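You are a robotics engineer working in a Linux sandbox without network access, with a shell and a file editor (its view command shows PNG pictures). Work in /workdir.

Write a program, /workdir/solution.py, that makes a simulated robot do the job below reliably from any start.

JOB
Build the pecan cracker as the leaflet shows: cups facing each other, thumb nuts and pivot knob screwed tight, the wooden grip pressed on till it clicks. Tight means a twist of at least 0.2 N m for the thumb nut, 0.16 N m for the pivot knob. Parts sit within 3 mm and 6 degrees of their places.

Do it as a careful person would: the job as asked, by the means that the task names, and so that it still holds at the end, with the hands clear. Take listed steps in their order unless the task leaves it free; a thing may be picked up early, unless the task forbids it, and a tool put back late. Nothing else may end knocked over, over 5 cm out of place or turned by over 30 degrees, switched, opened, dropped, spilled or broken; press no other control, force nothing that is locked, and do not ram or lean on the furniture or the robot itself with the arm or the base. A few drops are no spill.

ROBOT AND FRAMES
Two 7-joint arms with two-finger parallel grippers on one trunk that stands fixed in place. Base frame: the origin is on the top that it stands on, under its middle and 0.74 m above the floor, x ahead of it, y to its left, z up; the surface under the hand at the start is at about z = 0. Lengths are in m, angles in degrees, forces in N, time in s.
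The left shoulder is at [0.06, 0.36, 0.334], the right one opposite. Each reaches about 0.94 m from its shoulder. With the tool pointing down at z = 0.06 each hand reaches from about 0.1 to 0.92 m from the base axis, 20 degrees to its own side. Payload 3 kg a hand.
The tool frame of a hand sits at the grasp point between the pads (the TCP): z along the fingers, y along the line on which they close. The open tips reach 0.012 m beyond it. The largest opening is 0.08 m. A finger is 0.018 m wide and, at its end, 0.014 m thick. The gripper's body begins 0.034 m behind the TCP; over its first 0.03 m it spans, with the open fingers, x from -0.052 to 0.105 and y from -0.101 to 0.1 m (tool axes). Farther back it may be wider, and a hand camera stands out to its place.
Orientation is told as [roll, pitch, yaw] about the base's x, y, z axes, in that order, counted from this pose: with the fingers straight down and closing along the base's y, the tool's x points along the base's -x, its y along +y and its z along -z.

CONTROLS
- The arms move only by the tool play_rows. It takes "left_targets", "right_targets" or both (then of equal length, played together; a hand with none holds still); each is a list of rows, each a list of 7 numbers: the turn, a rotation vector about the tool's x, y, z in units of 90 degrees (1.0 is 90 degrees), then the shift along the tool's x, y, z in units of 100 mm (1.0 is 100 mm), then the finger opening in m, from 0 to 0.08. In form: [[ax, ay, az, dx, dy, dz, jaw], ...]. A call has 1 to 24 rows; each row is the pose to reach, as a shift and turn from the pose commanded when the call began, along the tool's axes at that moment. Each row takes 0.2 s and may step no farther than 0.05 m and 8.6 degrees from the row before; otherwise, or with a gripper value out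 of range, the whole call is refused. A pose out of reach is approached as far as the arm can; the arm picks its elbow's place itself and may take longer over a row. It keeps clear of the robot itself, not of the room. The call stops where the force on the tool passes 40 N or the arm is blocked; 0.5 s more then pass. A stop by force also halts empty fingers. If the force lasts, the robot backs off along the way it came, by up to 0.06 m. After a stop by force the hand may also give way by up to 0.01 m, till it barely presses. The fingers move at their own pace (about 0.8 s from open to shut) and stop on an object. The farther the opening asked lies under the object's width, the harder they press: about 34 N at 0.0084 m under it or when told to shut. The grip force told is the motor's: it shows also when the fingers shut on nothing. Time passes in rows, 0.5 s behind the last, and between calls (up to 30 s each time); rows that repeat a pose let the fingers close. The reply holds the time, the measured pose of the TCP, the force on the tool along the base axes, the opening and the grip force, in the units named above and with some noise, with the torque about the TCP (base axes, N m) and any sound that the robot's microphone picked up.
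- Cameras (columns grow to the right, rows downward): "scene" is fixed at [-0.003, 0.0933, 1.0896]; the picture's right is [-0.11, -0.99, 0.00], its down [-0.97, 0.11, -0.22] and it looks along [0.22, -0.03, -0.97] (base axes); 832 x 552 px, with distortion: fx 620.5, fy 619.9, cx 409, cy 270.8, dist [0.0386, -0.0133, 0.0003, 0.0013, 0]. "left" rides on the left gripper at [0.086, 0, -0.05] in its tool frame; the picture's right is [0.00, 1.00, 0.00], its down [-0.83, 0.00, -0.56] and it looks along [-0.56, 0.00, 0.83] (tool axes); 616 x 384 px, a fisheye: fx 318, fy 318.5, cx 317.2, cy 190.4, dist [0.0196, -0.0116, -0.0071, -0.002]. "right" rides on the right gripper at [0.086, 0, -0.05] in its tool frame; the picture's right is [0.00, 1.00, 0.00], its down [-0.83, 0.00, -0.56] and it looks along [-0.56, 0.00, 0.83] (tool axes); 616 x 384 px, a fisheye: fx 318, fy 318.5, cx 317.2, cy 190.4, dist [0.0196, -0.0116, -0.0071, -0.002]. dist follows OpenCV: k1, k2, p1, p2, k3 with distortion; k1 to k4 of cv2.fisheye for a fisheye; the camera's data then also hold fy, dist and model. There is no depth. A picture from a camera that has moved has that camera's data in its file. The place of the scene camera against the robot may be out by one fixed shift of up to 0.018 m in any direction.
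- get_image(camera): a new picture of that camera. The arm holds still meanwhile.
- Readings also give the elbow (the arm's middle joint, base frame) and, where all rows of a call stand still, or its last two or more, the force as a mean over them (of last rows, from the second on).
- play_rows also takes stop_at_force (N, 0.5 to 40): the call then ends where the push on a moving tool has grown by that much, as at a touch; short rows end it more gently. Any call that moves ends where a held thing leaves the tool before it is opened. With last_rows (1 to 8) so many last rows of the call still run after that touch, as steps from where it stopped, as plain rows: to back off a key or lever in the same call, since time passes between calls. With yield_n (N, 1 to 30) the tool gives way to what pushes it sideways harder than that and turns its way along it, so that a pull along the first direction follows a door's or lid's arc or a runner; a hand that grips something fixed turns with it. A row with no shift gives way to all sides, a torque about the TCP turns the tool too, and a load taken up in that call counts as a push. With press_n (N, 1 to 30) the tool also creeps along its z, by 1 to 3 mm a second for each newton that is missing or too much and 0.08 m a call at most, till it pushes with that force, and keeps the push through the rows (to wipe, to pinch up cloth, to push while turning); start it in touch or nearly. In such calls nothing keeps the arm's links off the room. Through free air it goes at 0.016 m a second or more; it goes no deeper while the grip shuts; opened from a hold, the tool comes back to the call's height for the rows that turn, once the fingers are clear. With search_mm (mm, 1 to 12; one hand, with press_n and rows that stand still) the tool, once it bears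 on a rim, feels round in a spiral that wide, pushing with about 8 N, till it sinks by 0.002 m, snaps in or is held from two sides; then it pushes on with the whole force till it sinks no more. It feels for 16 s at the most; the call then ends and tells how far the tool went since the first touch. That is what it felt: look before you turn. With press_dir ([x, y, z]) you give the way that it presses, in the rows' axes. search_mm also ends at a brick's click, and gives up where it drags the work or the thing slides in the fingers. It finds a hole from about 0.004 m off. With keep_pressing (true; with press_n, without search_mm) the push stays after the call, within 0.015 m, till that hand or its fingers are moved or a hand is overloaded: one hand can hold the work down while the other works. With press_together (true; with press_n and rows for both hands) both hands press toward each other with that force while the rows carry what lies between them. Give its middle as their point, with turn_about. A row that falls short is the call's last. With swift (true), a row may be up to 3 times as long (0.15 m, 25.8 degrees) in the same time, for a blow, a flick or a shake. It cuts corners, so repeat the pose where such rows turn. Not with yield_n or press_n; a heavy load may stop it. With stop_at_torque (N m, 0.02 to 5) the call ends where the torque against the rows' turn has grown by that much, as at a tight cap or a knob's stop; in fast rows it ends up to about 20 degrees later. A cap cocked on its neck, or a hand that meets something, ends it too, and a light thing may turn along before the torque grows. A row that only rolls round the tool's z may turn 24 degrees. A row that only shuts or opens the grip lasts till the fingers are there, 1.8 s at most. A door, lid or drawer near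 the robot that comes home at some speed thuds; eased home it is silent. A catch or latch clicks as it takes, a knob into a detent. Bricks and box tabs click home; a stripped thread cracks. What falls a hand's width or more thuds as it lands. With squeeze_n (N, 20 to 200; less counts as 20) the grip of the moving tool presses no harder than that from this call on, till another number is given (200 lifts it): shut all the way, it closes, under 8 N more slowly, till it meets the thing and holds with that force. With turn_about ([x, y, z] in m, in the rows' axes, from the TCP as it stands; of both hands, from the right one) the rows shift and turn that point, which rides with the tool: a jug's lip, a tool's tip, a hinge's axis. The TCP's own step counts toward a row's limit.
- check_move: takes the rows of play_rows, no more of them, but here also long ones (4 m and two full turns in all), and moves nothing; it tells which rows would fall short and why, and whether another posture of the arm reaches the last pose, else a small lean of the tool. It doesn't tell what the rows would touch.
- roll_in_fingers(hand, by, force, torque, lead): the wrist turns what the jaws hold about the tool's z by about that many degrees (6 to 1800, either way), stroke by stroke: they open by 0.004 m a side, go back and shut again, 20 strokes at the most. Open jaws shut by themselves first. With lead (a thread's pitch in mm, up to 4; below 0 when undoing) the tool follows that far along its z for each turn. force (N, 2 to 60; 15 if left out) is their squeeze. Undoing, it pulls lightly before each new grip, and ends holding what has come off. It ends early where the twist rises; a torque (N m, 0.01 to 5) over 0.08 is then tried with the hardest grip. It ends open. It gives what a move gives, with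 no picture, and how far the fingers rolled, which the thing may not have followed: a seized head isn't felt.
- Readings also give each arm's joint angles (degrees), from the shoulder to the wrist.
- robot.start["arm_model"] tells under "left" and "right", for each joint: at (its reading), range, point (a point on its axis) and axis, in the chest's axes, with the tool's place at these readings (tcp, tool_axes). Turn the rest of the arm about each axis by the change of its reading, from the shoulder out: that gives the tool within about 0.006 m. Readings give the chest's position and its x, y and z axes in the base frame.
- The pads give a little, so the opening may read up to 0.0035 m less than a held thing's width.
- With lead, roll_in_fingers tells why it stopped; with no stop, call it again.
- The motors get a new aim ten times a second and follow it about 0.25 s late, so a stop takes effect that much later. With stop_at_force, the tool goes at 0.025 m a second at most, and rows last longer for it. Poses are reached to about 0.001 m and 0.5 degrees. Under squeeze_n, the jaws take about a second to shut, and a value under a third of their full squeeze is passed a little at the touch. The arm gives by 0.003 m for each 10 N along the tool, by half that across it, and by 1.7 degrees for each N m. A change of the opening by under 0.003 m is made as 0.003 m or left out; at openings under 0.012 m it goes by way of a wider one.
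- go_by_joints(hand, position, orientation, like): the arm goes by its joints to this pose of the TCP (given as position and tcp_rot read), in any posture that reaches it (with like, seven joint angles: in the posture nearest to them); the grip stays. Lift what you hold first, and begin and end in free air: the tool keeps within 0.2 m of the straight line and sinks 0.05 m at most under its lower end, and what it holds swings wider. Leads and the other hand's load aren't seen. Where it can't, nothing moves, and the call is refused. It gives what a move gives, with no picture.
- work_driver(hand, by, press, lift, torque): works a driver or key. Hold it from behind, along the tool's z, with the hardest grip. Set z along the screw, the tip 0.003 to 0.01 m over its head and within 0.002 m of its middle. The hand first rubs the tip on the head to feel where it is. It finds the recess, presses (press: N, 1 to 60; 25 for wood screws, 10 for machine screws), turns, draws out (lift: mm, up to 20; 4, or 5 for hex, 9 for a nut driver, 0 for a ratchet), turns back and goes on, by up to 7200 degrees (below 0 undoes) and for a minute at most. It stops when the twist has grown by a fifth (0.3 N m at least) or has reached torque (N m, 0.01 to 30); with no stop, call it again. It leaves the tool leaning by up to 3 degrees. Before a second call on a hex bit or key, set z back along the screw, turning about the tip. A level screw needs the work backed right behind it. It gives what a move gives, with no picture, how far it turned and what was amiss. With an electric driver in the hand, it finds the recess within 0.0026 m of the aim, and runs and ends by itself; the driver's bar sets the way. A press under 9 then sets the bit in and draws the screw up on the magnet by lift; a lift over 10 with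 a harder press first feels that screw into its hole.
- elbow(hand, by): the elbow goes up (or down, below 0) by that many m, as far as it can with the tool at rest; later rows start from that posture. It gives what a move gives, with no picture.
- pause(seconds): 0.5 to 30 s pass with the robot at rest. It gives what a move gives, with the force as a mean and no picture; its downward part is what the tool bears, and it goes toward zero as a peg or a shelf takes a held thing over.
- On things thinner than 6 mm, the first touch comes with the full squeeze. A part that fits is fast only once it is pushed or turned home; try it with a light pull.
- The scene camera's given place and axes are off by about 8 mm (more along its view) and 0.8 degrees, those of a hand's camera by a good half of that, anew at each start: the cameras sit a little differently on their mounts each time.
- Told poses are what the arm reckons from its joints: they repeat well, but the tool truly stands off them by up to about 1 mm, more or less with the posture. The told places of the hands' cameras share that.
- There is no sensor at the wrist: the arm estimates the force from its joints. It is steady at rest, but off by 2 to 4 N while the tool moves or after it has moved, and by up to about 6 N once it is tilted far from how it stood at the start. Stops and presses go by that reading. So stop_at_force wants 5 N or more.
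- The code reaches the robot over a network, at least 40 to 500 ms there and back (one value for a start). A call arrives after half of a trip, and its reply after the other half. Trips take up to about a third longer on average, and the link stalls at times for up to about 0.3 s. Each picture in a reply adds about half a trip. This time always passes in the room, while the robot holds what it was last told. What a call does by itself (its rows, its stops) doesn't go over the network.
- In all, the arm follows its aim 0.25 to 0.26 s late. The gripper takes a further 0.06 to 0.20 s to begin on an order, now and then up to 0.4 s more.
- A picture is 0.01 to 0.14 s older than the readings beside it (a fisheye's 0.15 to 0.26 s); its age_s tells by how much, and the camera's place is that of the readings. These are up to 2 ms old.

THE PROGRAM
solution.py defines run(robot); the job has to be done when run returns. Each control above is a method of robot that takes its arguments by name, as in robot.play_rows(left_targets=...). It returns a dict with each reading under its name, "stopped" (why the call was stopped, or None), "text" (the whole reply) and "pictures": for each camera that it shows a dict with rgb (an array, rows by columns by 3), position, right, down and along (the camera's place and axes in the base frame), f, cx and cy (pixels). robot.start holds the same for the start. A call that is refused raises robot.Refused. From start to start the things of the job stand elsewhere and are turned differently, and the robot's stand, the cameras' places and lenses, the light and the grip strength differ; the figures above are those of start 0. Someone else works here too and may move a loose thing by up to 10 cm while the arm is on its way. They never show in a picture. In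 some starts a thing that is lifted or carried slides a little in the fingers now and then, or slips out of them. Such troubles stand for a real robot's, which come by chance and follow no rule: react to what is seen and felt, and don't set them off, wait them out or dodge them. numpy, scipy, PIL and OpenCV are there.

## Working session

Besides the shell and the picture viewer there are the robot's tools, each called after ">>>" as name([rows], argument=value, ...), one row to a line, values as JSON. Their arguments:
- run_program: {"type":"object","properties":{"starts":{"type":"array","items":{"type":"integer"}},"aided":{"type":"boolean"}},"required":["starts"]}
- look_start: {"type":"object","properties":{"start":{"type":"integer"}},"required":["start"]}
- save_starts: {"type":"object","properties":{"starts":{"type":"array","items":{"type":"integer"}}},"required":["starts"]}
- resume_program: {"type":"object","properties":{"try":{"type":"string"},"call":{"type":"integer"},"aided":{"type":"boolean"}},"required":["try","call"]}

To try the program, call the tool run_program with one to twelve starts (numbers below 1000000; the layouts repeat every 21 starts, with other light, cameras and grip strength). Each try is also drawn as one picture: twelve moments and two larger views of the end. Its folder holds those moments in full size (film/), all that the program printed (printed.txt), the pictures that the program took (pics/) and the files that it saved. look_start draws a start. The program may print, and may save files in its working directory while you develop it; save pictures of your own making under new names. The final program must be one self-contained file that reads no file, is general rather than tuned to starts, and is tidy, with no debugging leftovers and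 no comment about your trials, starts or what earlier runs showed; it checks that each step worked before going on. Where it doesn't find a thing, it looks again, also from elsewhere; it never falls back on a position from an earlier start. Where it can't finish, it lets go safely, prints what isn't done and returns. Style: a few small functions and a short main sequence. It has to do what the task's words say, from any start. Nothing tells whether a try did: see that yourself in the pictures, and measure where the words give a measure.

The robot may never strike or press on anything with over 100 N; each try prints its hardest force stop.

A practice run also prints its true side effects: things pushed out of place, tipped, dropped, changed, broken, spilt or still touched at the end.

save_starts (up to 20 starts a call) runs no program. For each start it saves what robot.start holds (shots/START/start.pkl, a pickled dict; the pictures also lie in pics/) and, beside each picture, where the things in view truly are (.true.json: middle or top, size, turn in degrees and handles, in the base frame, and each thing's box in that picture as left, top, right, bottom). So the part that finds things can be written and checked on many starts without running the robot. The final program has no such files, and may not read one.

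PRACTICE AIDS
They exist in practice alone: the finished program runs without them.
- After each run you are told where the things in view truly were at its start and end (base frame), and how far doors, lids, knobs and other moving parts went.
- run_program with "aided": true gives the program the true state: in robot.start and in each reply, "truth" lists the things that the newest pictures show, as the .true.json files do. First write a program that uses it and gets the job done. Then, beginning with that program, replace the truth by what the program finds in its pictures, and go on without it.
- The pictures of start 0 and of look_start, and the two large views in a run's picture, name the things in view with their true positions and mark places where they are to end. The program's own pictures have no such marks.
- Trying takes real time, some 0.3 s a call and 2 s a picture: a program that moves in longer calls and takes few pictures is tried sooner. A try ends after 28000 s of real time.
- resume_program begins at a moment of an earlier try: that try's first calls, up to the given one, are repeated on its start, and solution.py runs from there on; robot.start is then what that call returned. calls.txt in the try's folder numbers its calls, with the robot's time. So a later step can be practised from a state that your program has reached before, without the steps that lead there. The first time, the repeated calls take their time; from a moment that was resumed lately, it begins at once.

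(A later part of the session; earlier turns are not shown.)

```bash
cd /workdir; cat src/c_vision.py src/d_arms.py
```

```text
# ---------------------------------------------------------------- seeing

COLOURS = {'steel': ((-0.17, 0.27, 0.1), (0.08, 0.11, 0.45)), 'white': ((-0.13, 0.2, 0.3), (0.08, 0.1, 0.4)),
           'black': ((-0.17, 0.3, -0.9), (0.1, 0.14, 0.4)), 'brown': ((0.19, 0.14, -0.75), (0.14, 0.13, 0.45)),
           'red': ((0.8, 0.21, -0.7), (0.3, 0.2, 0.5)), 'orange': ((0.37, -0.35, -0.1), (0.16, 0.22, 0.5)),
           'brass': ((0.06, -0.7, -0.15), (0.14, 0.28, 0.6)), 'green': ((-0.55, 0.13, -0.4), (0.2, 0.2, 0.7))}
CORNERS = np.array(list(itertools.product((-1, 1), repeat=3)))
CELL = 2 * MM
TABLE = CELL * np.stack(np.meshgrid(np.arange(-60, 392), np.arange(-344, 344)), -1)


def edge_field(image):
    """Per pixel the gradient's doubled angle as a vector, of length near 1 on a clear edge."""
    gx, gy = (cv2.Sobel(image, -1, *order, scale=1 / 8) for order in ((1, 0), (0, 1)))
    xx, yy, xy = (cv2.transform(g, np.ones((1, 3))) for g in (gx * gx, gy * gy, gx * gy))
    return np.dstack([xx - yy, 2 * xy]) / (xx + yy + 30)[..., None]


def doubled(normals):
    return np.c_[normals[:, 0] ** 2 - normals[:, 1] ** 2, 2 * normals[:, 0] * normals[:, 1]]


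def sample(image, at):
    if not at.size:
        return np.zeros((*at.shape[:-1], 1))
    flat = at.reshape(len(at), -1, 2).astype(np.float32)
    values = cv2.remap(image, flat, None, cv2.INTER_LINEAR, borderMode=cv2.BORDER_REPLICATE)
    return values.reshape(*at.shape[:-1], -1)


def tones(image):
    """Per pixel how much redder, bluer and brighter it is than the wooden table, on a log scale."""
    r, g, b = np.log(image + 4).transpose(2, 0, 1)
    tone = np.dstack([r - g, b - g, g])
    wood = (abs(r - g - 0.18) < 0.11) & (abs(b - g + 0.25) < 0.17) & (g > 4)
    return tone - np.median(tone[wood if wood.any() else ~wood], 0)


def likeness(tone, colour):
    middle, spread = np.float32(COLOURS[colour])
    return np.exp(-0.5 * (((tone - middle) / spread) ** 2).sum(-1) ** 2 / 4)


class View:
    """A picture from a hand camera."""

    def __init__(self, picture, arm):
        self.lens, self.arm, self.tool = picture, arm, arm.tool
        axes = np.c_[picture['right'], picture['down'], picture['along']]
        self.told = pose(picture['position'], Rotation.from_matrix(axes).as_matrix())
        self.image = cv2.GaussianBlur(picture['rgb'].astype(np.float32), (0, 0), 0.6)
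        self.edges, self.tones = edge_field(self.image), tones(self.image)
        self.load = [(arm.load, arm.tool @ arm.held)] if arm.load else []
        lens = cv2.circle(np.zeros(self.image.shape[:2], np.float32), (int(picture['cx']), int(picture['cy'])),
                          int(picture['f']), 1, -1)
        self.clear = np.pad(lens[4:-4, 4:-4], 4)
        for middle, half in zip(*np.array(hand_boxes(arm.width))[:, -6:]):
            corners = self.pixels(apply(self.tool, middle + (half + MM) * CORNERS))
            cv2.fillConvexPoly(self.clear, cv2.convexHull(corners.astype(np.int32)), 0)

    @property
    def camera(self):
        return self.told @ self.arm.mount

    def project(self, local):
        """The pixels of points that are given in the camera's frame."""
        lens, r = self.lens, np.hypot(local[..., 0], local[..., 1]) + 1e-9
        t = np.minimum(np.arctan2(r, local[..., 2]), 1.3)
        scale = t * np.polyval([*lens['dist'][::-1], 1], t * t) / r
        return local[..., :2] * scale[..., None] * (lens['f'], lens['fy']) + (lens['cx'], lens['cy'])

    def pixels(self, points):
        return self.project(apply(inv(self.camera), points))

    def shows(self, points, thing=None, others=()):
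        """Which of the thing's points are in the picture, with no finger and no other thing before them."""
        free = sample(self.clear, self.pixels(points))[:, 0] > 0.5
        for other, T in self.load + [(other, other.pose) for other in others]:
            if other is not thing and free.any():
                free[free] = ~other.model.hides(apply(inv(T), points[free]), apply(inv(T), self.camera[:3, 3]))
        return free

    def stencil(self, colour):
        """The same view with nothing but the patches of one colour in it."""
        view = copy.copy(self)
        patches = likeness(cv2.GaussianBlur(self.tones, (0, 0), 1), colour) > 0.2
        view.image = cv2.GaussianBlur(np.dstack([patches] * 3) * np.float32(100), (0, 0), 1)
        view.edges = edge_field(view.image)
        return view


class Outline:
    """The edges of a thing as they should appear in a view; place(x) is its pose in the camera's frame."""

    def __init__(self, view, thing, place, x, others):
        model, C = thing.model, place(x)
        i = model.visible(inv(C)[:3, 3])
        i = i[view.shows(apply(view.camera @ C, model.probes[i]), thing, others)]
        self.view, self.at = view, view.project(apply(C, model.points[i]))
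        along = view.project(apply(C, model.points[i] + model.tangents[i] * model.length[i, None])) - self.at
        self.normals = unit(along)[:, ::-1] * (1, -1)
        self.weights = np.minimum(norm(along, axis=1), 6) * model.trust[i]
        self.slopes = np.stack([view.project(apply(place(x + step), model.points[i])) - self.at
                                for step in 1e-6 * np.eye(len(x))], -1) / 1e-6

    def scores(self, changes, blur=0):
        """How many pixels of edge would be borne out after each of the changes to x."""
        edges = cv2.GaussianBlur(self.view.edges, (0, 0), blur) if blur > 0.5 else self.view.edges
        at = self.at + (changes @ self.slopes.reshape(-1, changes.shape[1]).T).reshape(len(changes), -1, 2)
        return sample(edges, at).reshape(len(changes), -1) @ (doubled(self.normals) * self.weights[:, None]).ravel()

    def offsets(self, reach):
        """How far along their normals the nearest edges in the picture lie, and how clear these are."""
        steps, tangents = np.arange(-reach - 1, reach + 1.1, 0.5), self.normals[:, ::-1] * (1, -1)
        across = self.at[:, None] + self.normals[:, None] * steps[:, None]
        profile = sum(sample(self.view.image, across + k * tangents[:, None]) for k in (-1, 0, 1)) / 3
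        rise = norm(profile[:, 2:] - profile[:, :-2], axis=-1)
        before, here, after, steps = rise[:, :-2], rise[:, 1:-1], rise[:, 2:], steps[2:-2]
        merit = ((here >= before) & (here > after)) * np.minimum(here, 25) * np.exp(-(steps / reach) ** 2)
        best = np.arange(len(merit)), merit.argmax(1)
        a, b, c = before[best], here[best], after[best]
        return (steps[best[1]] + 0.25 * np.clip((a - c) / (a - 2 * b + c - 1e-9), -1, 1),
                np.clip((b - 2.5) / 8, 0, 1) * (merit[best] > 0))


def scatter_search(outlines, spread):
    """The change that fits best among random ones of this spread, narrowed down in rounds."""
    random, best = np.random.default_rng(0), np.zeros((1, len(spread)))
    pixels = np.median(np.concatenate([norm(o.slopes * spread, axis=(1, 2)) for o in outlines]))
    for scale, count in ((1, 2000), (0.3, 40), (0.1, 30)):
        changes = (best[:, None] + scale * spread * random.normal(size=(len(best), count, len(spread))))
        changes = np.vstack([best, *changes])
        scores = sum(o.scores(changes, 0.12 * scale * pixels) for o in outlines)
        best = changes[np.argsort(-scores * (1 - 0.01 * ((changes / spread) ** 2).sum(1)))[:20]]
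    return best[0]


def align(thing, views, place, spread, others=(), reaches=(3, 3, 2, 2), search=True):
    """Fits x so that place(view, x) puts the thing's edges on those of the views.

    Returns x, which is taken to be within about the spread, and the share of the edges that are borne out.
    """
    def outlines():
        found = [Outline(view, thing, lambda y: place(view, y), x, others) for view in views]
        return [o for o in found if len(o.at)]

    x = np.zeros(len(spread))
    seen = outlines()
    if search and seen:
        x = scatter_search(seen, spread)
    for reach in reaches:
        seen = outlines()
        if not seen:
            return x, 0
        J = np.vstack([(o.slopes * o.normals[..., None]).sum(1) for o in seen])
        offsets, clear = np.hstack([o.offsets(reach) for o in seen])
        weights, change = 0.15 * clear * np.concatenate([o.weights for o in seen]), 0 * x
        for softness in (0.6, 0.4, 0.3, 0.25, 0.25):
            w = weights / (1 + ((J @ change - offsets) / (softness * reach)) ** 2) ** 2
            change = np.linalg.solve(J.T @ (J * w[:, None]) + np.diag(spread ** -2), J.T @ (w * offsets) - x / spread ** 2)
        x = x + change
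    return x, sum(o.scores(change[None])[0] for o in seen) / (sum(o.weights.sum() for o in seen) + 20)


def spread_of(mm, degrees):
    return np.r_[np.ones(3) * mm * MM, np.radians(np.ones(3) * degrees)] + 1e-7


def fit(thing, T, views, mm, degrees, others=(), frame=None):
    """The thing's pose near T and its support; it may be off by mm along and degrees about the frame's axes."""
    frame = pose(apply(T, thing.model.middle)) if frame is None else frame
    rest = inv(frame) @ T
    if thing.turns is ANY_WAY:
        degrees = np.multiply(degrees, abs(rest[:3, 2]) < 0.9)
    x, support = align(thing, views, lambda view, x: inv(view.camera) @ frame @ nudge(x) @ rest,
                       spread_of(mm, degrees), others)
    return frame @ nudge(x) @ rest, support


def mosaic(views, z):
    """The edge field and the tones over the table at height z, as a blend of the views."""
    coarse = cv2.resize(TABLE, None, fx=0.25, fy=0.25)
    points, total, weights = np.dstack([coarse, np.full(coarse.shape[:2], z)]), 0, 1e-3
    for view in views:
        at = cv2.resize(np.float32(view.pixels(points)), None, fx=4, fy=4)
        weight = cv2.resize(np.float32(unit(points - view.camera[:3, 3])[..., 2] ** 6), None, fx=4, fy=4)
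        weight = sample(view.clear, at) * weight[..., None]
        total = total + weight * np.dstack([edge_field(sample(view.image, at)), sample(view.tones, at)])
        weights = weights + weight
    return total / weights


def top_outline(thing, lying):
    """The height of the thing's main outline from above, with its points, directions and outward normals."""
    model = thing.model
    i = model.visible(apply(inv(lying), 10 * UP))
    z = apply(lying, model.points[i])[:, 2]
    height = max(z[z < 0.06], key=lambda h: model.length[i][abs(z - h) < 2 * MM].sum())
    i = i[abs(z - height) < 8 * MM]
    flat = [v @ lying[:2, :3].T for v in (model.tangents[i], model.n1[i] + model.n2[i])]
    return height, apply(lying, model.points[i])[:, :2], unit(flat[0]), unit(flat[1])


def proposals(thing, lying, views, count):
    """The likeliest poses of a thing that lies so on the table, by its outline and its colour."""
    height, points, tangents, outward = top_outline(thing, lying)
    layers = mosaic(views, height)
    layers = np.dstack([layers[..., :2], likeness(layers[..., 2:], thing.colour.split()[0])])
    middle = (points.min(0) + points.max(0)) / 2
    reach = int(norm(points - middle, axis=1).max() / CELL) + 4
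    layers = cv2.GaussianBlur(np.pad(layers, ((reach, reach), (reach, reach), (0, 0))), (0, 0), 0.3 + reach / 60)
    period = 360 / len(thing.turns) if lying[2, 2] > 0.9 else 360
    found = []
    for yaw in np.arange(0, period, max(140 / reach, 3)):
        R, template = turn('z', yaw)[:2, :2], np.zeros((2 * reach + 1, 2 * reach + 1, 3), np.float32)
        for offset, values in ((0, np.c_[-doubled(tangents @ R.T), 0 * points[:, 0]]), (-3, UP / 2), (4, -UP / 2)):
            x, y = np.rint((points - middle + offset * MM * outward) @ R.T / CELL).astype(int).T + reach
            np.add.at(template, (y, x), values)
        scores = cv2.matchTemplate(layers, template, cv2.TM_CCORR)
        for _ in range(count):
            _, score, _, (x, y) = cv2.minMaxLoc(scores)
            cv2.circle(scores, (x, y), 8, 0, -1)
            found.append((score, pose((*TABLE[y, x] - R @ middle, 0)) @ turn('z', yaw) @ lying))
    best = []
    for _, T in sorted(found, key=lambda item: -item[0]):
        if len(best) < count and not any(thing.is_near(T, other, 20, 25) for other in best):
            best.append(T)
    return best


def nearest(views, thing, T, count=3):
    """The views that show the most of a thing at this pose."""
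    points = apply(T, thing.model.points[::5])
    merit = [view.shows(points, thing).mean() ** 2 / norm(view.camera[:3, 3] - points.mean(0)) for view in views]
    return [views[i] for i in np.argsort(merit)[::-1][:count] if merit[i] > 0]


def hue_match(thing, T, views, others=()):
    """How well the colours just inside the thing's edges are its own, from 0 to 1."""
    model, colours = thing.model, thing.colour.split()
    shares = {}
    for view in views:
        i = model.visible(apply(inv(T), view.camera[:3, 3]))
        i = i[view.shows(apply(T, model.probes[i]), thing, others)]
        for solid, colour in enumerate(colours):
            k = i[model.owner[i] == solid]
            if len(k) > 5:
                inside = apply(T, model.points[k] - 2.5 * MM * unit(model.n1[k] + model.n2[k]))
                share = likeness(sample(view.tones, view.pixels(inside)), colour).mean()
                shares[solid] = max(shares.get(solid, 0), min(1, 2.5 * share))
    return np.mean(list(shares.values()) or 0)


def support_of(thing, T, views, others=()):
    """The share of the thing's edges that the views bear out."""
    return align(thing, views, lambda view, x: inv(view.camera) @ nudge(x) @ T, spread_of(0.1, 0), others, (2,), False)[1]


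def merit_of(thing, T, views, others=()):
    return support_of(thing, T, views, others) * (0.4 + 0.6 * hue_match(thing, T, views, others))


def sightings(thing, views, others=(), count=6):
    """Where a thing may lie on the table: a list of (merit, pose), the best first."""
    found = []
    for guess in proposals(thing, thing.lying, views, count):
        close = nearest(views, thing, guess)
        T, _ = fit(thing, guess, close, (2, 2, 0.3), (0, 0, 4), others)
        found.append((merit_of(thing, T, close, others), T))
    return sorted(found, key=lambda item: -item[0])
# ---------------------------------------------------------------- the arms

def hand_boxes(opening):
    """The middles and half sizes of the boxes that make up a hand, in its own frame."""
    w = opening / 2
    spans = [(-20, 20, -103, 103, -60, -34), (-28, 28, -103, 103, -107, -55), (-54, -28, -17, 17, -81, -42),
             (72, 113, -16, 16, -84, -47), (25, 85, -16, 16, -100, -68), (-48, 48, -92, 92, -145, -105)]
    for s in (-1, 1):
        spans += [(-9, 9, s * w, s * (w + 14), -6, 12), (-10, 10, s * w, s * (w + 20), -15, -6),
                  (-10.5, 10.5, s * w, s * (w + 26), -34, -15)]
    spans = np.reshape(spans, (-1, 3, 2)) * MM
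    return spans.mean(2), abs(spans[..., 1] - spans[..., 0]) / 2


def gap_to_boxes(tools, boxes, balls):
    """For each tool pose, how far the boxes stay from the balls (x, y, z, radius)."""
    gaps = np.full(len(tools), 0.1)
    for i, tool in enumerate(tools):
        local = (balls[:, :3] - tool[:3, 3]) @ tool[:3, :3]
        near = norm(local - (0, 0, -0.06), axis=1) - balls[:, 3] < 0.2
        if near.any():
            beyond = abs(local[near, None] - boxes[0]) - boxes[1]
            outside = norm(np.maximum(beyond, 0), axis=2) + np.minimum(beyond.max(2), 0)
            gaps[i] = (outside.min(1) - balls[near, 3]).min()
    return gaps


def lowest(tools, boxes):
    rise = tools[:, 2, :3]
    return tools[:, 2, 3] + (rise @ boxes[0].T - abs(rise) @ boxes[1].T).min(1)


def as_balls(points, radius=0):
    return np.c_[points, np.full(len(points), radius)]


def stand():
    """Balls that cover the arms' feet and the pole between them, with the margin that the robot keeps."""
    groups = [([lathe(0, 0, (0, 100), (50, 100), (90, 80)), box(-25, 0, 190, 50, 88, 112)], 2)]
    for y in (-360, 360):
        foot = np.stack([level(rectangle(19, y, 216, 170, 60), 18), level(rectangle(35, y, 166, 116, 55), 140)])
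        groups += [([box(19, y, 226, 190, 0, 18, 45), foot], 30), ([rod(60, y, 116, 100, 400)], 25)]
    pole = as_balls(np.linspace((-0.01, 0, 0.11), (-0.17, 0, 0.9), 50), 0.024)
    return np.vstack([pole] + [as_balls(skin(solids, (8 + mm / 2) * MM), mm * MM) for solids, mm in groups])


class Arm:
    """One arm with its gripper and camera."""

    def __init__(self, robot, side):
        self.robot, self.side, self.sign = robot, side, 1 if side == 'left' else -1
        model, chest = robot.start['arm_model'][side], np.array(robot.start['chest position'])
        self.zero, self.limits = np.array(model['at']), np.array(model['range']).T
        self.pivots, self.axes = model['point'] + chest, unit(np.array(model['axis']))
        self.home = pose(model['tcp'] + chest, Rotation.from_matrix(np.array(model['tool_axes']).T).as_matrix())
        self.shape = self.link_balls()
        self.mount, self.opening, self.load, self.held, self.snapped = np.eye(4), 80, None, None, False
        rest = hand_pose((0.42, 0.5 * self.sign, 0.42))
        self.rest = self.solve(rest[None], np.array(self.seeds(rest)[:1], float))[0][0]
        self.read(robot.start)

    def link_balls(self):
        """Balls along the links: the joint that carries each, its place and its radius."""
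        shoulder, _, upper, elbow, wrist, _, flange = self.pivots
        axes, hub = self.axes, flange + 0.107 * -self.home[:3, 2]
        chains = [(1, shoulder - 0.07 * axes[1], shoulder + 0.07 * axes[1], 0.062), (2, shoulder, upper, 0.065),
                  (3, elbow - 0.06 * axes[3], elbow + 0.06 * axes[3], 0.062), (4, elbow, wrist, 0.07),
                  (4, wrist - 0.075 * axes[5], wrist + 0.075 * axes[5], 0.057),
                  (5, hub + 0.04 * self.home[:3, 2], hub - 0.04 * self.home[:3, 2], 0.052)]
        return np.array([(joint, *point, radius) for joint, a, b, radius in chains
                         for point in np.linspace(a, b, 2 + int(norm(b - a) / 0.045))])

    def frames(self, q):
        """How each link has moved since the start, for each row of joint angles."""
        T = np.tile(np.eye(4), (len(q), 7, 1, 1))
        turns = np.radians(q - self.zero)[..., None] * self.axes
        T[..., :3, :3] = Rotation.from_rotvec(turns.reshape(-1, 3)).as_matrix().reshape(-1, 7, 3, 3)
        T[..., :3, 3] = self.pivots - (T[..., :3, :3] @ self.pivots[..., None])[..., 0]
        for joint in range(1, 7):
            T[:, joint] = T[:, joint - 1] @ T[:, joint]
        return T

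    def tools(self, q):
        return self.frames(q)[:, 6] @ self.home

    def balls(self, q):
        T = self.frames(q)[:, self.shape[:, 0].astype(int)]
        middles = (T[..., :3, :3] @ self.shape[:, 1:4, None])[..., 0] + T[..., :3, 3]
        return np.concatenate([middles, 0 * middles[..., :1] + self.shape[:, 4:]], -1)

    def link_gaps(self, q, obstacles):
        """For each posture, how far the links from the elbow on stay from the obstacles, the table and the shoulder."""
        tall, joints, gaps = obstacles[obstacles[:, 2] > 0.04], self.shape[:, 0], []
        for balls in self.balls(q):
            others, links = np.vstack([tall, balls[joints == 1] + (0, 0, 0, 0.02)]), balls[joints > 2]
            nearest = np.minimum((cdist(links[:, :3], others[:, :3]) - others[:, 3]).min(1), links[:, 2] - 0.04)
            gaps.append((nearest - links[:, 3]).min())
        return np.array(gaps)

    def solve(self, goals, q):
        """Joint angles near q for each goal, and whether they reach it well within the joints' ranges."""
        low, high = self.limits + ((5,), (-5,))
        for step in range(25):
            T = self.frames(q)
            tools = T[:, 6] @ self.home
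            twist = Rotation.from_matrix(goals[:, :3, :3] @ tools[:, :3, :3].transpose(0, 2, 1)).as_rotvec()
            error = np.c_[goals[:, :3, 3] - tools[:, :3, 3], 0.3 * twist]
            axes = (T[..., :3, :3] @ self.axes[..., None])[..., 0]
            pivots = (T[..., :3, :3] @ self.pivots[..., None])[..., 0] + T[..., :3, 3]
            J = np.concatenate([np.cross(axes, tools[:, None, :3, 3] - pivots), 0.3 * axes], 2)
            J[:, :6] *= np.where((q[:, :6] <= low[:6]) | (q[:, :6] >= high[:6]), 0.1, 1)[..., None]
            change = J @ np.linalg.solve(J.transpose(0, 2, 1) @ J + 1e-4 * np.eye(6), error[..., None])
            change = np.degrees(change[..., 0])
            if step == 0:
                change = np.outer(np.degrees((twist * axes[:, 6]).sum(1)), np.arange(7) == 6)
            q = q + change * np.minimum(1, (25 if step else 180) / (abs(change).max(1, keepdims=True) + 1e-9))
            q[:, :6] = np.clip(q[:, :6], low[:6], high[:6])
        q[:, 6] = (q[:, 6] - self.limits[0, 6]) % 360 + self.limits[0, 6]
        return q, (norm(error, axis=1) < 0.5 * MM) & (q[:, 6] > low[6]) & (q[:, 6] < high[6])

    def seeds(self, goal):
        x, y, _ = goal[:3, 3] - 0.2 * goal[:3, 2] - self.pivots[0]
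        bearing = np.degrees(np.arctan2(y, x)) * self.axes[0, 2]
        return [(bearing - swing, 25, swing, 120, roll, 60, -45)
                for swing, roll in ((0, 0), (40, 0), (-40, 0), (80, 0), (-80, 0), (0, 90), (0, -90))]

    def strain(self, q):
        """Grows as a posture gets awkward or nears the end of a joint's range."""
        room = np.minimum(q - self.limits[0], self.limits[1] - q)
        return (np.exp(-(room - 5) / 8).sum(-1) + (q[..., 2] / 120) ** 2 + (q[..., 4] / 120) ** 2
                + np.exp(-(q[..., 3] - 35) / 10))

    def read(self, reply):
        get = lambda name: np.array(reply[f'{self.side}_{name}'])
        self.tool = pose(get('position')) @ turn('xyz', get('tcp_rot')) @ DOWN
        self.q, self.width = get('joint angles'), get('width') / MM
        self.twist = -get('wrist_torque') @ self.tool[:3, 2]
        self.snapped |= 'heard: snap' in reply.get('text', '')
        if self.load and (self.width < 3 or 'left the tool' in (reply['stopped'] or '')):
            self.load.pose, self.load = self.tool @ self.held, None
            raise Trouble('it slipped out of the fingers')
        return reply

    def call(self, control, **arguments):
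        try:
            return self.read(getattr(self.robot, control)(**arguments))
        except self.robot.Refused as refusal:
            raise Trouble(f'{control} was refused: {refusal}') from None

    def rows(self, goal, step):
        """Rows along the straight way to the goal, at most step mm apart."""
        way = inv(self.tool) @ goal
        twist = Rotation.from_matrix(way[:3, :3]).as_rotvec(degrees=True)
        count = np.clip(np.ceil(max(norm(way[:3, 3]) / MM / step, norm(twist) / 7)), 1, 24)
        return [[*(t * twist / 90).tolist(), *(t * way[:3, 3] * 10).tolist(), self.opening * MM]
                for t in np.arange(1, count + 1) / count]

    def play(self, rows, **options):
        return self.call('play_rows', **{f'{self.side}_targets': rows}, **options)

    def follow(self, rows, **options):
        """Plays the rows, and returns whether they ran in full."""
        reply = self.play(rows, **options)
        return not reply['stopped'] and 'out of reach' not in reply['text']

    def slide(self, goal, step=20, **options):
        return self.follow(self.rows(goal, step), **options)

    def move(self, goal, within=2, step=20, **options):
        """Goes straight to the goal, and corrects until it is within so many mm."""
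        for _ in range(4):
            reply = self.play(self.rows(goal, step), **options)
            if reply['stopped']:
                raise Trouble('the hand met something')
            miss = norm(self.tool[:3, 3] - goal[:3, 3]) / MM
            if miss < within or 'out of reach' in reply['text']:
                break
        if miss > 2:
            raise Trouble('the hand does not reach there')

    def jaws(self, opening):
        self.opening = float(np.clip(opening, 0, 80))
        self.play(self.rows(self.tool, 1))

    def roll(self, degrees, step=23, **options):
        """Turns the hand about its fingers, clockwise if positive."""
        turns = np.linspace(0, degrees, 2 + int(abs(degrees) / step))[1:]
        if not self.follow([[0, 0, a / 90, 0, 0, 0, self.opening * MM] for a in turns], **options):
            raise Trouble('the hand cannot turn')

    def swing(self, q):
        """Goes to the posture by the joints; where that is refused, the tool follows the same path in rows."""
        path = self.tools(np.linspace(self.q, q, 2 + int(abs(q - self.q).max() / 20)))
        orientation = Rotation.from_matrix((path[-1] @ DOWN)[:3, :3]).as_euler('xyz', degrees=True)
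        try:
            reply = self.read(self.robot.go_by_joints(hand=self.side, position=path[-1, :3, 3].tolist(),
                                                      orientation=orientation.tolist(), like=q.tolist()))
        except self.robot.Refused:
            for goal in path[1:]:
                self.move(goal)
        else:
            if reply['stopped']:
                raise Trouble('the arm was stopped')

    def gaps(self, q, obstacles):
        """For each posture, how far the arm, the hand and its load stay from the obstacles and the table."""
        tools = self.tools(q)
        bodies = [(tools, hand_boxes(self.width))]
        if self.load:
            model = self.load.model
            bodies.append((tools @ self.held, (model.middle[None], np.ptp(model.points, 0)[None] / 2)))
        return np.min([self.link_gaps(q, obstacles) + 0.005]
                      + [np.minimum(gap_to_boxes(*body, obstacles), lowest(*body)) for body in bodies], 0)

    def look(self):
        self.call('pause', seconds=0.5)
        return View(self.robot.get_image(camera=self.side)['pictures'][self.side], self)
```

```bash
cd /workdir; cat src/e_room.py src/f_find.py src/g_handle.py
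```

```text
# ---------------------------------------------------------------- getting about

@dataclass
class Way:
    """A tool pose with an opening (mm), and the posture q from which an arm goes straight down to it."""
    arm: Arm
    goal: np.ndarray
    opening: float = 80
    cost: float = 0
    hold: object = None
    q: np.ndarray = None

    def likeness(self, other):
        off = inv(self.goal) @ other.goal
        return (self.arm is other.arm) * np.exp(-norm(off[:3, 3]) / 0.03 - angle(off) / 35)


def cheapest(ways):
    return sorted(ways, key=lambda way: way.cost)


def price(ways):
    return min([50] + [way.cost for way in ways])


def is_clear(arm, a, b, obstacles):
    """Whether the arm can swing from posture a to b, with room that grows away from both."""
    q = np.linspace(a, b, 3 + int(abs(b - a).max() / 4))
    points = arm.tools(q)[:, :3, 3]
    straight = np.linspace(points[0], points[-1], 30)
    if cdist(points, straight).min(1).max() > 0.17 or points[:, 2].min() < points[[0, -1], 2].min() - 0.04:
        return False
    gaps = arm.gaps(q, obstacles)
    ends = gaps[[0, -1]] - 0.2 * abs(gaps[[0, -1]]) + 0.05 * cdist(points, points[[0, -1]])
    return (gaps >= np.minimum(0.02, ends.min(1))).all()


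def way_out(arm, q, obstacles):
    """Postures that lead from q, step by step, to where there is more room."""
    steps = 0.04 * unit(np.array(list(itertools.product((-1, 0, 1), (-1, 0, 1), (0, 1)))))
    trail = [q]
    for _ in range(5):
        tool = arm.tools(trail[-1][None])[0]
        near, reached = arm.solve(np.array([pose(step) @ tool for step in steps]), np.tile(trail[-1], (len(steps), 1)))
        near = near[reached & (abs(near - trail[-1]).max(1) < 30)]
        best = near[np.argsort(-arm.gaps(near, obstacles))] if len(near) else []
        trail += list(itertools.islice((b for b in best if is_clear(arm, trail[-1], b, obstacles)), 1))
        if arm.gaps(trail[-1][None], obstacles) > 0.05:
            break
    return trail


def detours(arm, a, b):
    """Lists of postures to pass between a and b: none, then higher and wider ones."""
    ends = np.array([a, b])
    yield []
    for height in (0.2, 0.33):
        tools = arm.tools(ends)
        tools[:, 2, 3] = np.maximum(tools[:, 2, 3], height)
        raised, reached = arm.solve(tools, ends)
        first, last = np.where(reached[:, None], raised, ends)
        yield from ([first], [last], [first, last])
        for share in (0.5, 0, 1):
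            hub = np.r_[(first[0] + first[2] + last[0] + last[2]) / 2, -10, 0, 135, 0, 55,
                        first[6] + share * (last[6] - first[6])]
            yield from ([hub], [first, hub], [hub, last], [first, hub, last])


def routes(arm, q, obstacles):
    """Lists of postures that lead the arm to q, the simplest first."""
    if arm.gaps(arm.q[None], obstacles) > 0:
        yield from ([arm.q, *between, q] for between in itertools.islice(detours(arm, arm.q, q), 4))
    out, back = (way_out(arm, end, obstacles) for end in (arm.q, q))
    yield from (out + between + back[::-1] for between in detours(arm, out[-1], back[-1]))


class Room:
    """The robot and what it knows of the things round it."""

    def __init__(self, robot):
        self.arms, self.stand, self.parts = [Arm(robot, side) for side in ('left', 'right')], stand(), kit()
        self.base = Thing('base', base_model(), 'green', ONE_WAY)
        self.leaflet = Thing('leaflet', leaflet_model(), 'white', ONE_WAY)
        self.skins = {thing: skin(thing.model.solids, (16 if thing is self.leaflet else 6) * MM)
                      for thing in (self.base, self.leaflet, *self.parts)}
        self.tried, self.base_lost = [], False

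    def other(self, arm):
        return self.arms[arm is self.arms[0]]

    def part(self, name):
        return next(part for part in self.parts if part.name == name)

    def seat(self, part):
        return self.base.pose @ part.seat

    def target(self, part):
        """The seat, shifted as far as the part's guide stands off its own."""
        seat = self.seat(part)
        if part.guide:
            guide = self.part(part.guide)
            seat[:2, 3] = (guide.pose @ inv(guide.seat) @ part.seat)[:2, 3]
        return seat

    def fitted(self):
        return [part for part in self.parts if part.fitted]

    def set_base(self, T):
        for part in self.fitted():
            part.pose = T @ inv(self.base.pose) @ part.pose
        self.base.pose = T

    def gap_round(self, part):
        """How many mm a part lies from the nearest other thing."""
        return min(cdist(apply(part.pose, self.skins[part]), apply(thing.pose, points)).min()
                   for thing, points in self.skins.items() if thing is not part and thing.pose is not None) / MM

    def obstacles(self, arm, skip=None, parked=False):
        """Balls for everything that this arm has to keep off; the other arm as it stands, or parked."""
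        other = self.other(arm)
        q = (other.rest if parked else other.q)[None]
        hand = as_balls(apply(other.tools(q)[0], np.outer(np.linspace(0, -0.1, 3), UP)), 0.11)
        things = [as_balls(apply(thing.pose, points), 6 * MM * (thing is self.leaflet))
                  for thing, points in self.skins.items()
                  if thing.pose is not None and thing not in (skip, arm.load, other.load)]
        return np.vstack([self.stand, other.balls(q)[0] + (0, 0, 0, 0.015), hand, *things])

    def feasible(self, wishes, rise, margin, skip=None):
        """Those of an arm's ways that are open from rise mm above, with their postures, the best first."""
        arm = wishes[0].arm
        obstacles, free = self.obstacles(arm, skip, parked=True), []
        for way in wishes:
            boxes, gap = hand_boxes(way.opening), 100
            for height in np.linspace(0, rise, 1 + int(rise / 25)):
                if gap > margin:
                    gap = min(gap, gap_to_boxes([shift(z=height) @ way.goal], boxes, obstacles)[0] / MM)
            if gap > margin and lowest(way.goal[None], boxes) > 0.5 * MM:
                free.append(replace(way, cost=way.cost + 3 * np.exp((margin - gap) / 2)))
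        if not free:
            return []
        seeds = np.array([arm.seeds(way.goal) for way in free], float)
        which = np.repeat(np.arange(len(free)), seeds.shape[1])
        goals = np.array([way.goal for way in free])[which]
        low, reached = arm.solve(goals, seeds.reshape(-1, 7))
        high, reached_high = arm.solve(shift(z=rise) @ goals, low)
        strain = np.maximum(arm.strain(low), arm.strain(high))
        best = {}
        for i in sorted(np.flatnonzero(reached & reached_high & (abs(high - low).max(1) < 30)), key=strain.__getitem__):
            way = free[which[i]]
            if which[i] not in best or way.cost + strain[i] < best[which[i]].cost - 0.2:
                gap = arm.link_gaps(np.array([low[i], high[i]]), obstacles).min() / MM
                cost = way.cost + strain[i] + 2.5 * np.exp((12 - gap) / 10) + 5 * sum(map(way.likeness, self.tried))
                if gap > 5 and (which[i] not in best or cost < best[which[i]].cost):
                    best[which[i]] = replace(way, q=high[i], cost=cost)
        return cheapest(best.values())

    def travel(self, arm, q):
        obstacles = self.obstacles(arm)
        for route in routes(arm, q, obstacles):
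            if all(is_clear(arm, a, b, obstacles) for a, b in zip(route, route[1:])):
                for posture in route:
                    if abs(posture - arm.q).max() > 0.5:
                        arm.swing(posture)
                return
        raise Trouble('there is no free way for the arm')

    def park(self, arm):
        if abs(arm.q - arm.rest).max() > 10:
            self.travel(arm, arm.rest)

    def go(self, ways):
        """Takes the first of the ways that is open, and returns it."""
        trouble = Trouble('the place is out of reach')
        for _ in range(5):
            if not ways:
                break
            way = ways[0]
            self.park(self.other(way.arm))
            self.tried.append(way)
            try:
                self.travel(way.arm, way.q)
                return way
            except Trouble as error:
                trouble, ways = error, [other for other in ways if way.likeness(other) < 0.5]
        raise trouble

    def look_from(self, arm, goals):
        """A picture from one of the goals, in a list that is empty if none can be reached."""
        try:
            self.go(self.feasible([Way(arm, goal, cost=k) for k, goal in enumerate(goals)], 0, 15))
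        except Trouble:
            return []
        return [arm.look()]
# ---------------------------------------------------------------- finding things

LOOKOUTS = [(0.46, 0.14, 0, 34), (0.25, 0.14, -20, 34), (0.14, 0.13, -55, 45), (0.29, 0.38, 0, 42),
            (0.22, 0.56, 40, 40), (0.48, 0.45, 0, 34)]
PLATE = Thing('plate', Model([box(0, 0, 279.6, 139.7, 22, 27)], spacing=4 * MM), 'green', TWO_WAYS)


def find_base(room):
    """Finds the base and the leaflet from high above."""
    views = []
    for count, (x, y) in enumerate(((0.44, 0.15), (0.44, -0.1), (0.35, -0.3), (0.35, 0.3))):
        views += room.look_from(room.arms[y < -0.2], [hand_pose((x, y, 0.36), 0, 22)])
        if count == 0 or not views:
            continue
        best = {}
        for thing in (room.base, room.leaflet):
            guesses = proposals(thing, thing.lying, views, 3)
            best[thing] = max((fit(thing, T, nearest(views, thing, T, 1), (6, 6, 5), (0, 0, 2), room.fitted())
                               for T in guesses[:1] + [guesses[0] @ turn('z', 180)] * (thing is room.base)),
                              key=lambda found: found[1])
        if min(support for _, support in best.values()) > 0.4:
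            room.set_base(shift(z=-best[room.base][0][2, 3] / MM) @ best[room.base][0])
            room.leaflet.pose = shift(z=-best[room.leaflet][0][2, 3] / MM) @ best[room.leaflet][0]
            return
    raise Trouble('the base or the leaflet is not to be seen')


def base_views(room, arm):
    """Pictures of the base from four sides."""
    views = []
    for k, quarter in enumerate((-90, 0, 90, 180)):
        point = apply(room.base.pose, (0.04 * (-1) ** (k // 2), 0, 0.14))
        x, y, _ = point - arm.pivots[0]
        yaw = np.degrees(np.arctan2(y, x)) - arm.sign * quarter
        views += room.look_from(arm, [hand_pose(point + step, yaw) for step in
                                      ((0, 0, 0), (-0.03, 0, 0.03), (0.04, 0, 0.03), (0, -0.06 * arm.sign, 0.02))])
    return views


def table_views(room, arm, lookouts=LOOKOUTS, height=0.22):
    return [view for x, y, yaw, tilt in lookouts
            for view in room.look_from(arm, [hand_pose((x, arm.sign * y, height), arm.sign * yaw, tilt)])]


def calibrate(room, arm, views):
    """Fits the base's pose and the camera's mount to the views; returns the support."""
    spread = np.r_[spread_of((10, 10, 0), (0, 0, 3)), spread_of(8, 1)]
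    for thing, pictures, reaches in ((PLATE, [view.stencil('green') for view in views], (30, 24, 16, 12, 8, 5, 3)),
                                     (room.base, views, (5, 4, 3, 2, 2))):
        x, support = align(thing, pictures, lambda view, x: inv(view.camera @ nudge(x[6:])) @ room.base.pose @ nudge(x),
                           spread, reaches=reaches, search=False)
        room.base.pose, arm.mount = room.base.pose @ nudge(x), arm.mount @ nudge(x[6:])
    return support


def spot(room, part, views):
    """Looks for the part in the views, away from where other parts are known to be."""
    taken = [other.middle() for other in room.parts if other is not part and other.pose is not None]
    for merit, T in sightings(part, views, [room.base] + room.fitted()):
        if merit > 0.5 and all(norm((apply(T, part.model.middle) - point)[:2]) > 0.015 for point in taken):
            part.pose = T
            return True
    return False


def spot_all(room, views):
    """Finds the loose parts; for those that these views miss it looks from higher up."""
    loose = [part for part in room.parts if not part.fitted and not is_caught(room, part)]
    for part in loose:
        part.pose = None
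    missing = [part for part in loose if not spot(room, part, views)]
    if missing:
        views = views + [view for arm in room.arms for view in table_views(room, arm, height=0.3)]
        for part in missing:
            spot(room, part, views)


def survey(room):
    """Calibrates both cameras and finds what lies on the table."""
    for arm in room.arms:
        arm.move(shift(-40, 0, 70) @ arm.tool)
    find_base(room)
    views = []
    for arm in room.arms:
        for attempt in range(3):
            close, wide = base_views(room, arm), table_views(room, arm)
            if len(close) > 2 and calibrate(room, arm, close + wide) > 0.5:
                break
            arm.mount = np.eye(4)
            find_base(room)
        else:
            raise Trouble('a camera could not be calibrated')
        views += wide
    room.leaflet.pose = fit(room.leaflet, room.leaflet.pose, views, (5, 5, 0), (0, 0, 1))[0]
    spot_all(room, views)


def seek(room, part, point):
    """Looks for a part from more and more places, first over the point."""
    part.pose, views = None, []
    places = [(arm, (x, y, yaw, tilt), height) for height in (0.2, 0.3) for arm in room.arms
              for x, y, yaw, tilt in LOOKOUTS]
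    places.sort(key=lambda p: norm((p[1][0] - 0.04, p[0].sign * p[1][1]) - point[:2]) + 10 * p[2])
    for count, (arm, lookout, height) in enumerate(places):
        views += table_views(room, arm, [lookout], height)
        if count in (0, 1, 3, 7, 11, 23) and views and spot(room, part, views):
            return
    raise Trouble('it is nowhere to be seen')


def check_base(room, views):
    """Fits the base anew, since it may have been pushed."""
    if not views:
        raise Trouble('the base cannot be looked at')
    for mm, degrees in ((1.5, 0.7), (8, 4)):
        T, support = fit(room.base, room.base.pose, views, (mm, mm, 0.7), (0.05, 0.05, degrees), room.fitted())
        room.base_lost = support < 0.4
        if not room.base_lost:
            return room.set_base(T)
    raise Trouble('the base is not where it was')
# ---------------------------------------------------------------- planning grasps

HOVER = 65
LEANS = {0: 2, 15: 2, 30: 2, 45: 2, -15: 2, -25: 3, 50: 2, 54: 6, 57: 10}      # tilts, and how low the tips get, mm


@dataclass
class Hold:
    """A way to take a part: the tool's pose in the part's frame, and the jaws' width on it."""
    tool: np.ndarray
    width: float
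    cost: float = 0


def pinch_pose(x, y, tips, yaw, tilt):
    """The tool's pose with the lowest corners of the fingers at the height tips (all in mm)."""
    height = tips + 12 * np.cos(np.radians(tilt)) + 9 * abs(np.sin(np.radians(tilt)))
    return hand_pose(np.array([x, y, height]) * MM, yaw, tilt)


def fitting_holds(part):
    """The holds with which a part can go straight to its seat."""
    if part.lies_on_side():
        return [Hold(inv(part.lying) @ pinch_pose(*part.pinch, yaw, tilt), part.width)
                for yaw, tilt in ((0, 45), (0, 30), (180, -20), (180, -10))]
    return [Hold(pinch_pose(*part.pinch, yaw, 0), part.width) for yaw in part.yaws]


def rough_holds(part):
    """The holds that do for moving a part to a better place, the surest first."""
    points = apply(part.lying, skin(part.model.solids, 1.5 * MM))
    middle, holds = points.mean(0) / MM, []
    heights = (0, 0 if part.lies_on_side() else points[:, 2].max() / MM - 12)
    leans = {(tilt, max(tips, least)) for tilt, least in LEANS.items() for tips in heights}
    for yaw, (tilt, tips) in itertools.product(range(0, 360, 15), sorted(leans)):
        tool, ahead = pinch_pose(*middle[:2], tips, yaw, tilt), turn('z', yaw)[:3, 0]
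        (x, y, z), (dx, _, dz) = apply(inv(tool), points).T / MM, ahead @ tool[:3, :3]
        for along in np.r_[-72:-16:8, -16:16:2 if tilt > 45 else 8, 16:73:8]:
            pads, *others = ((abs(x - dx * a) < 8.5) & (abs(z - 2 - dz * a) < 9.5) for a in along + np.r_[0, -3, 3, -11, 11])
            if pads.sum() < 20:
                continue
            width, across = np.ptp(y[pads]), (y[pads].max() + y[pads].min()) / 2
            slant = np.ptp(y[pads | others[0] | others[1]]) - width
            point = width - np.mean([np.ptp(y[pads & other]) for other in others[2:] if (pads & other).any()] or 0)
            if width < 76 and slant < 4:
                cost = (slant ** 2 + 0.4 * point + np.hypot(along, across) / 15 + abs(tilt) / 30
                        + 60 / (np.ptp(x[pads]) * np.ptp(z[pads]) + 10) + 3 * (width < 12) + 2 * (width > 66))
                holds.append(Hold(inv(part.lying) @ pose(along * MM * ahead) @ tool @ shift(y=across), width, cost))
    return sorted(holds, key=lambda hold: hold.cost)


def dragging_holds(part):
    """The poses with the shut fingers just over the part."""
    points, holds = apply(part.lying, skin(part.model.solids, 1.5 * MM)) / MM, []
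    low, high = points[:, :2].min(0), points[:, :2].max(0)
    for share in [(0, 0)] if part.turns is ANY_WAY else itertools.product((-1, 0, 1), repeat=2):
        point = (low + high) / 2 + ((high - low) / 2 - 6) * share
        distances = norm(points[:, :2] - point, axis=1)
        for yaw, tilt in itertools.product(range(0, 360, 15), (0, -20, 25, 45) if distances.min() < 2 else ()):
            back = 12 * np.sin(np.radians(tilt)) - 9 * np.sign(tilt) * np.cos(np.radians(tilt))
            tool = pinch_pose(*point + back * turn('z', yaw)[:2, 0], points[distances < 16, 2].max() + 5, yaw, tilt)
            holds.append(Hold(inv(part.lying) @ tool, 0, abs(tilt) / 45 + norm(share)))
    return holds


def pick_ways(room, arm, part, holds):
    slacks = ((18, 0), (9, 1), (6, 3))[:3 if len(holds) < 10 else 2] if holds[0].width else ((0, 0),)
    return room.feasible([Way(arm, part.pose @ hold.tool, min(hold.width + slack, 80), hold.cost + cost, hold)
                          for hold in holds for slack, cost in slacks], HOVER, 1.3)


def screwing_pose(room, part, yaw):
    return hand_pose(apply(room.seat(part), (0, 0, 0.015)), yaw)


def open_yaws(room, arm, part):
    """For every fifth degree of yaw, whether the open hand has room round the part's seat."""
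    tools = [screwing_pose(room, part, yaw) for yaw in range(0, 360, 5)]
    return gap_to_boxes(tools, hand_boxes(part.width + 16), room.obstacles(arm, part, parked=True)) > MM


def free_turn(arm, yaws, tool, q, sense=1):
    """How many degrees the hand can roll within the open yaws and well within its last joint's range."""
    ends = (arm.limits[:, 6] - q[6]) * sense * np.sign(arm.axes[6] @ arm.home[:3, 2])
    turns = np.arange(5, ends.max() - 12, 5)
    free = yaws[np.rint((heading(tool @ DOWN) - sense * turns) / 5).astype(int) % 72]
    return 5 * max(0, int(np.cumprod(free).sum()) - 1)


def seat_ways(room, arm, part, hold, margin=1):
    ways = room.feasible([Way(arm, room.seat(part) @ other @ hold.tool, hold.width + 7, 0, other)
                          for other in part.turns], part.entry + 30, margin, skip=part)
    if part.pitch and ways:
        yaws = open_yaws(room, arm, part)
        for way in ways:
            way.cost += 200 / (20 + free_turn(arm, yaws, way.goal, way.q))
    return cheapest(ways)


def seating_holds(room, part):
    """For each arm, the holds with which it can fit the part, at the cost of doing so."""
    holds = {arm: [] for arm in room.arms}
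    for arm, hold in itertools.product(room.arms, fitting_holds(part)):
        for seat in seat_ways(room, arm, part, hold)[:1]:
            holds[arm] += [Hold(other @ hold.tool, hold.width, seat.cost)
                           for other in (ONE_WAY if part.lies_on_side() else part.turns)]
    return holds


def direct_ways(room, part, holds):
    """The ways to take the part by one of the seating holds, the best first."""
    return cheapest([way for arm in room.arms if holds[arm] for way in pick_ways(room, arm, part, holds[arm])])


def regrip_ways(room, part):
    """The ways to take hold of a part that stands on the base."""
    holds = ([Hold(pinch_pose(0, 0, 16, 0, 0), part.width)] if part.clicks else fitting_holds(part))
    holds = [Hold(other @ hold.tool, hold.width) for hold in holds for other in part.turns]
    return direct_ways(room, part, dict.fromkeys(room.arms, holds))


def rough_ways(room, part):
    holds, found = rough_holds(part), []
    for k in range(0, len(holds), 30):
        found += direct_ways(room, part, dict.fromkeys(room.arms, holds[k:k + 30]))
        if sum(way.cost < holds[k].cost + 3 for way in found) > 3:
            break
    return cheapest(found)
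```

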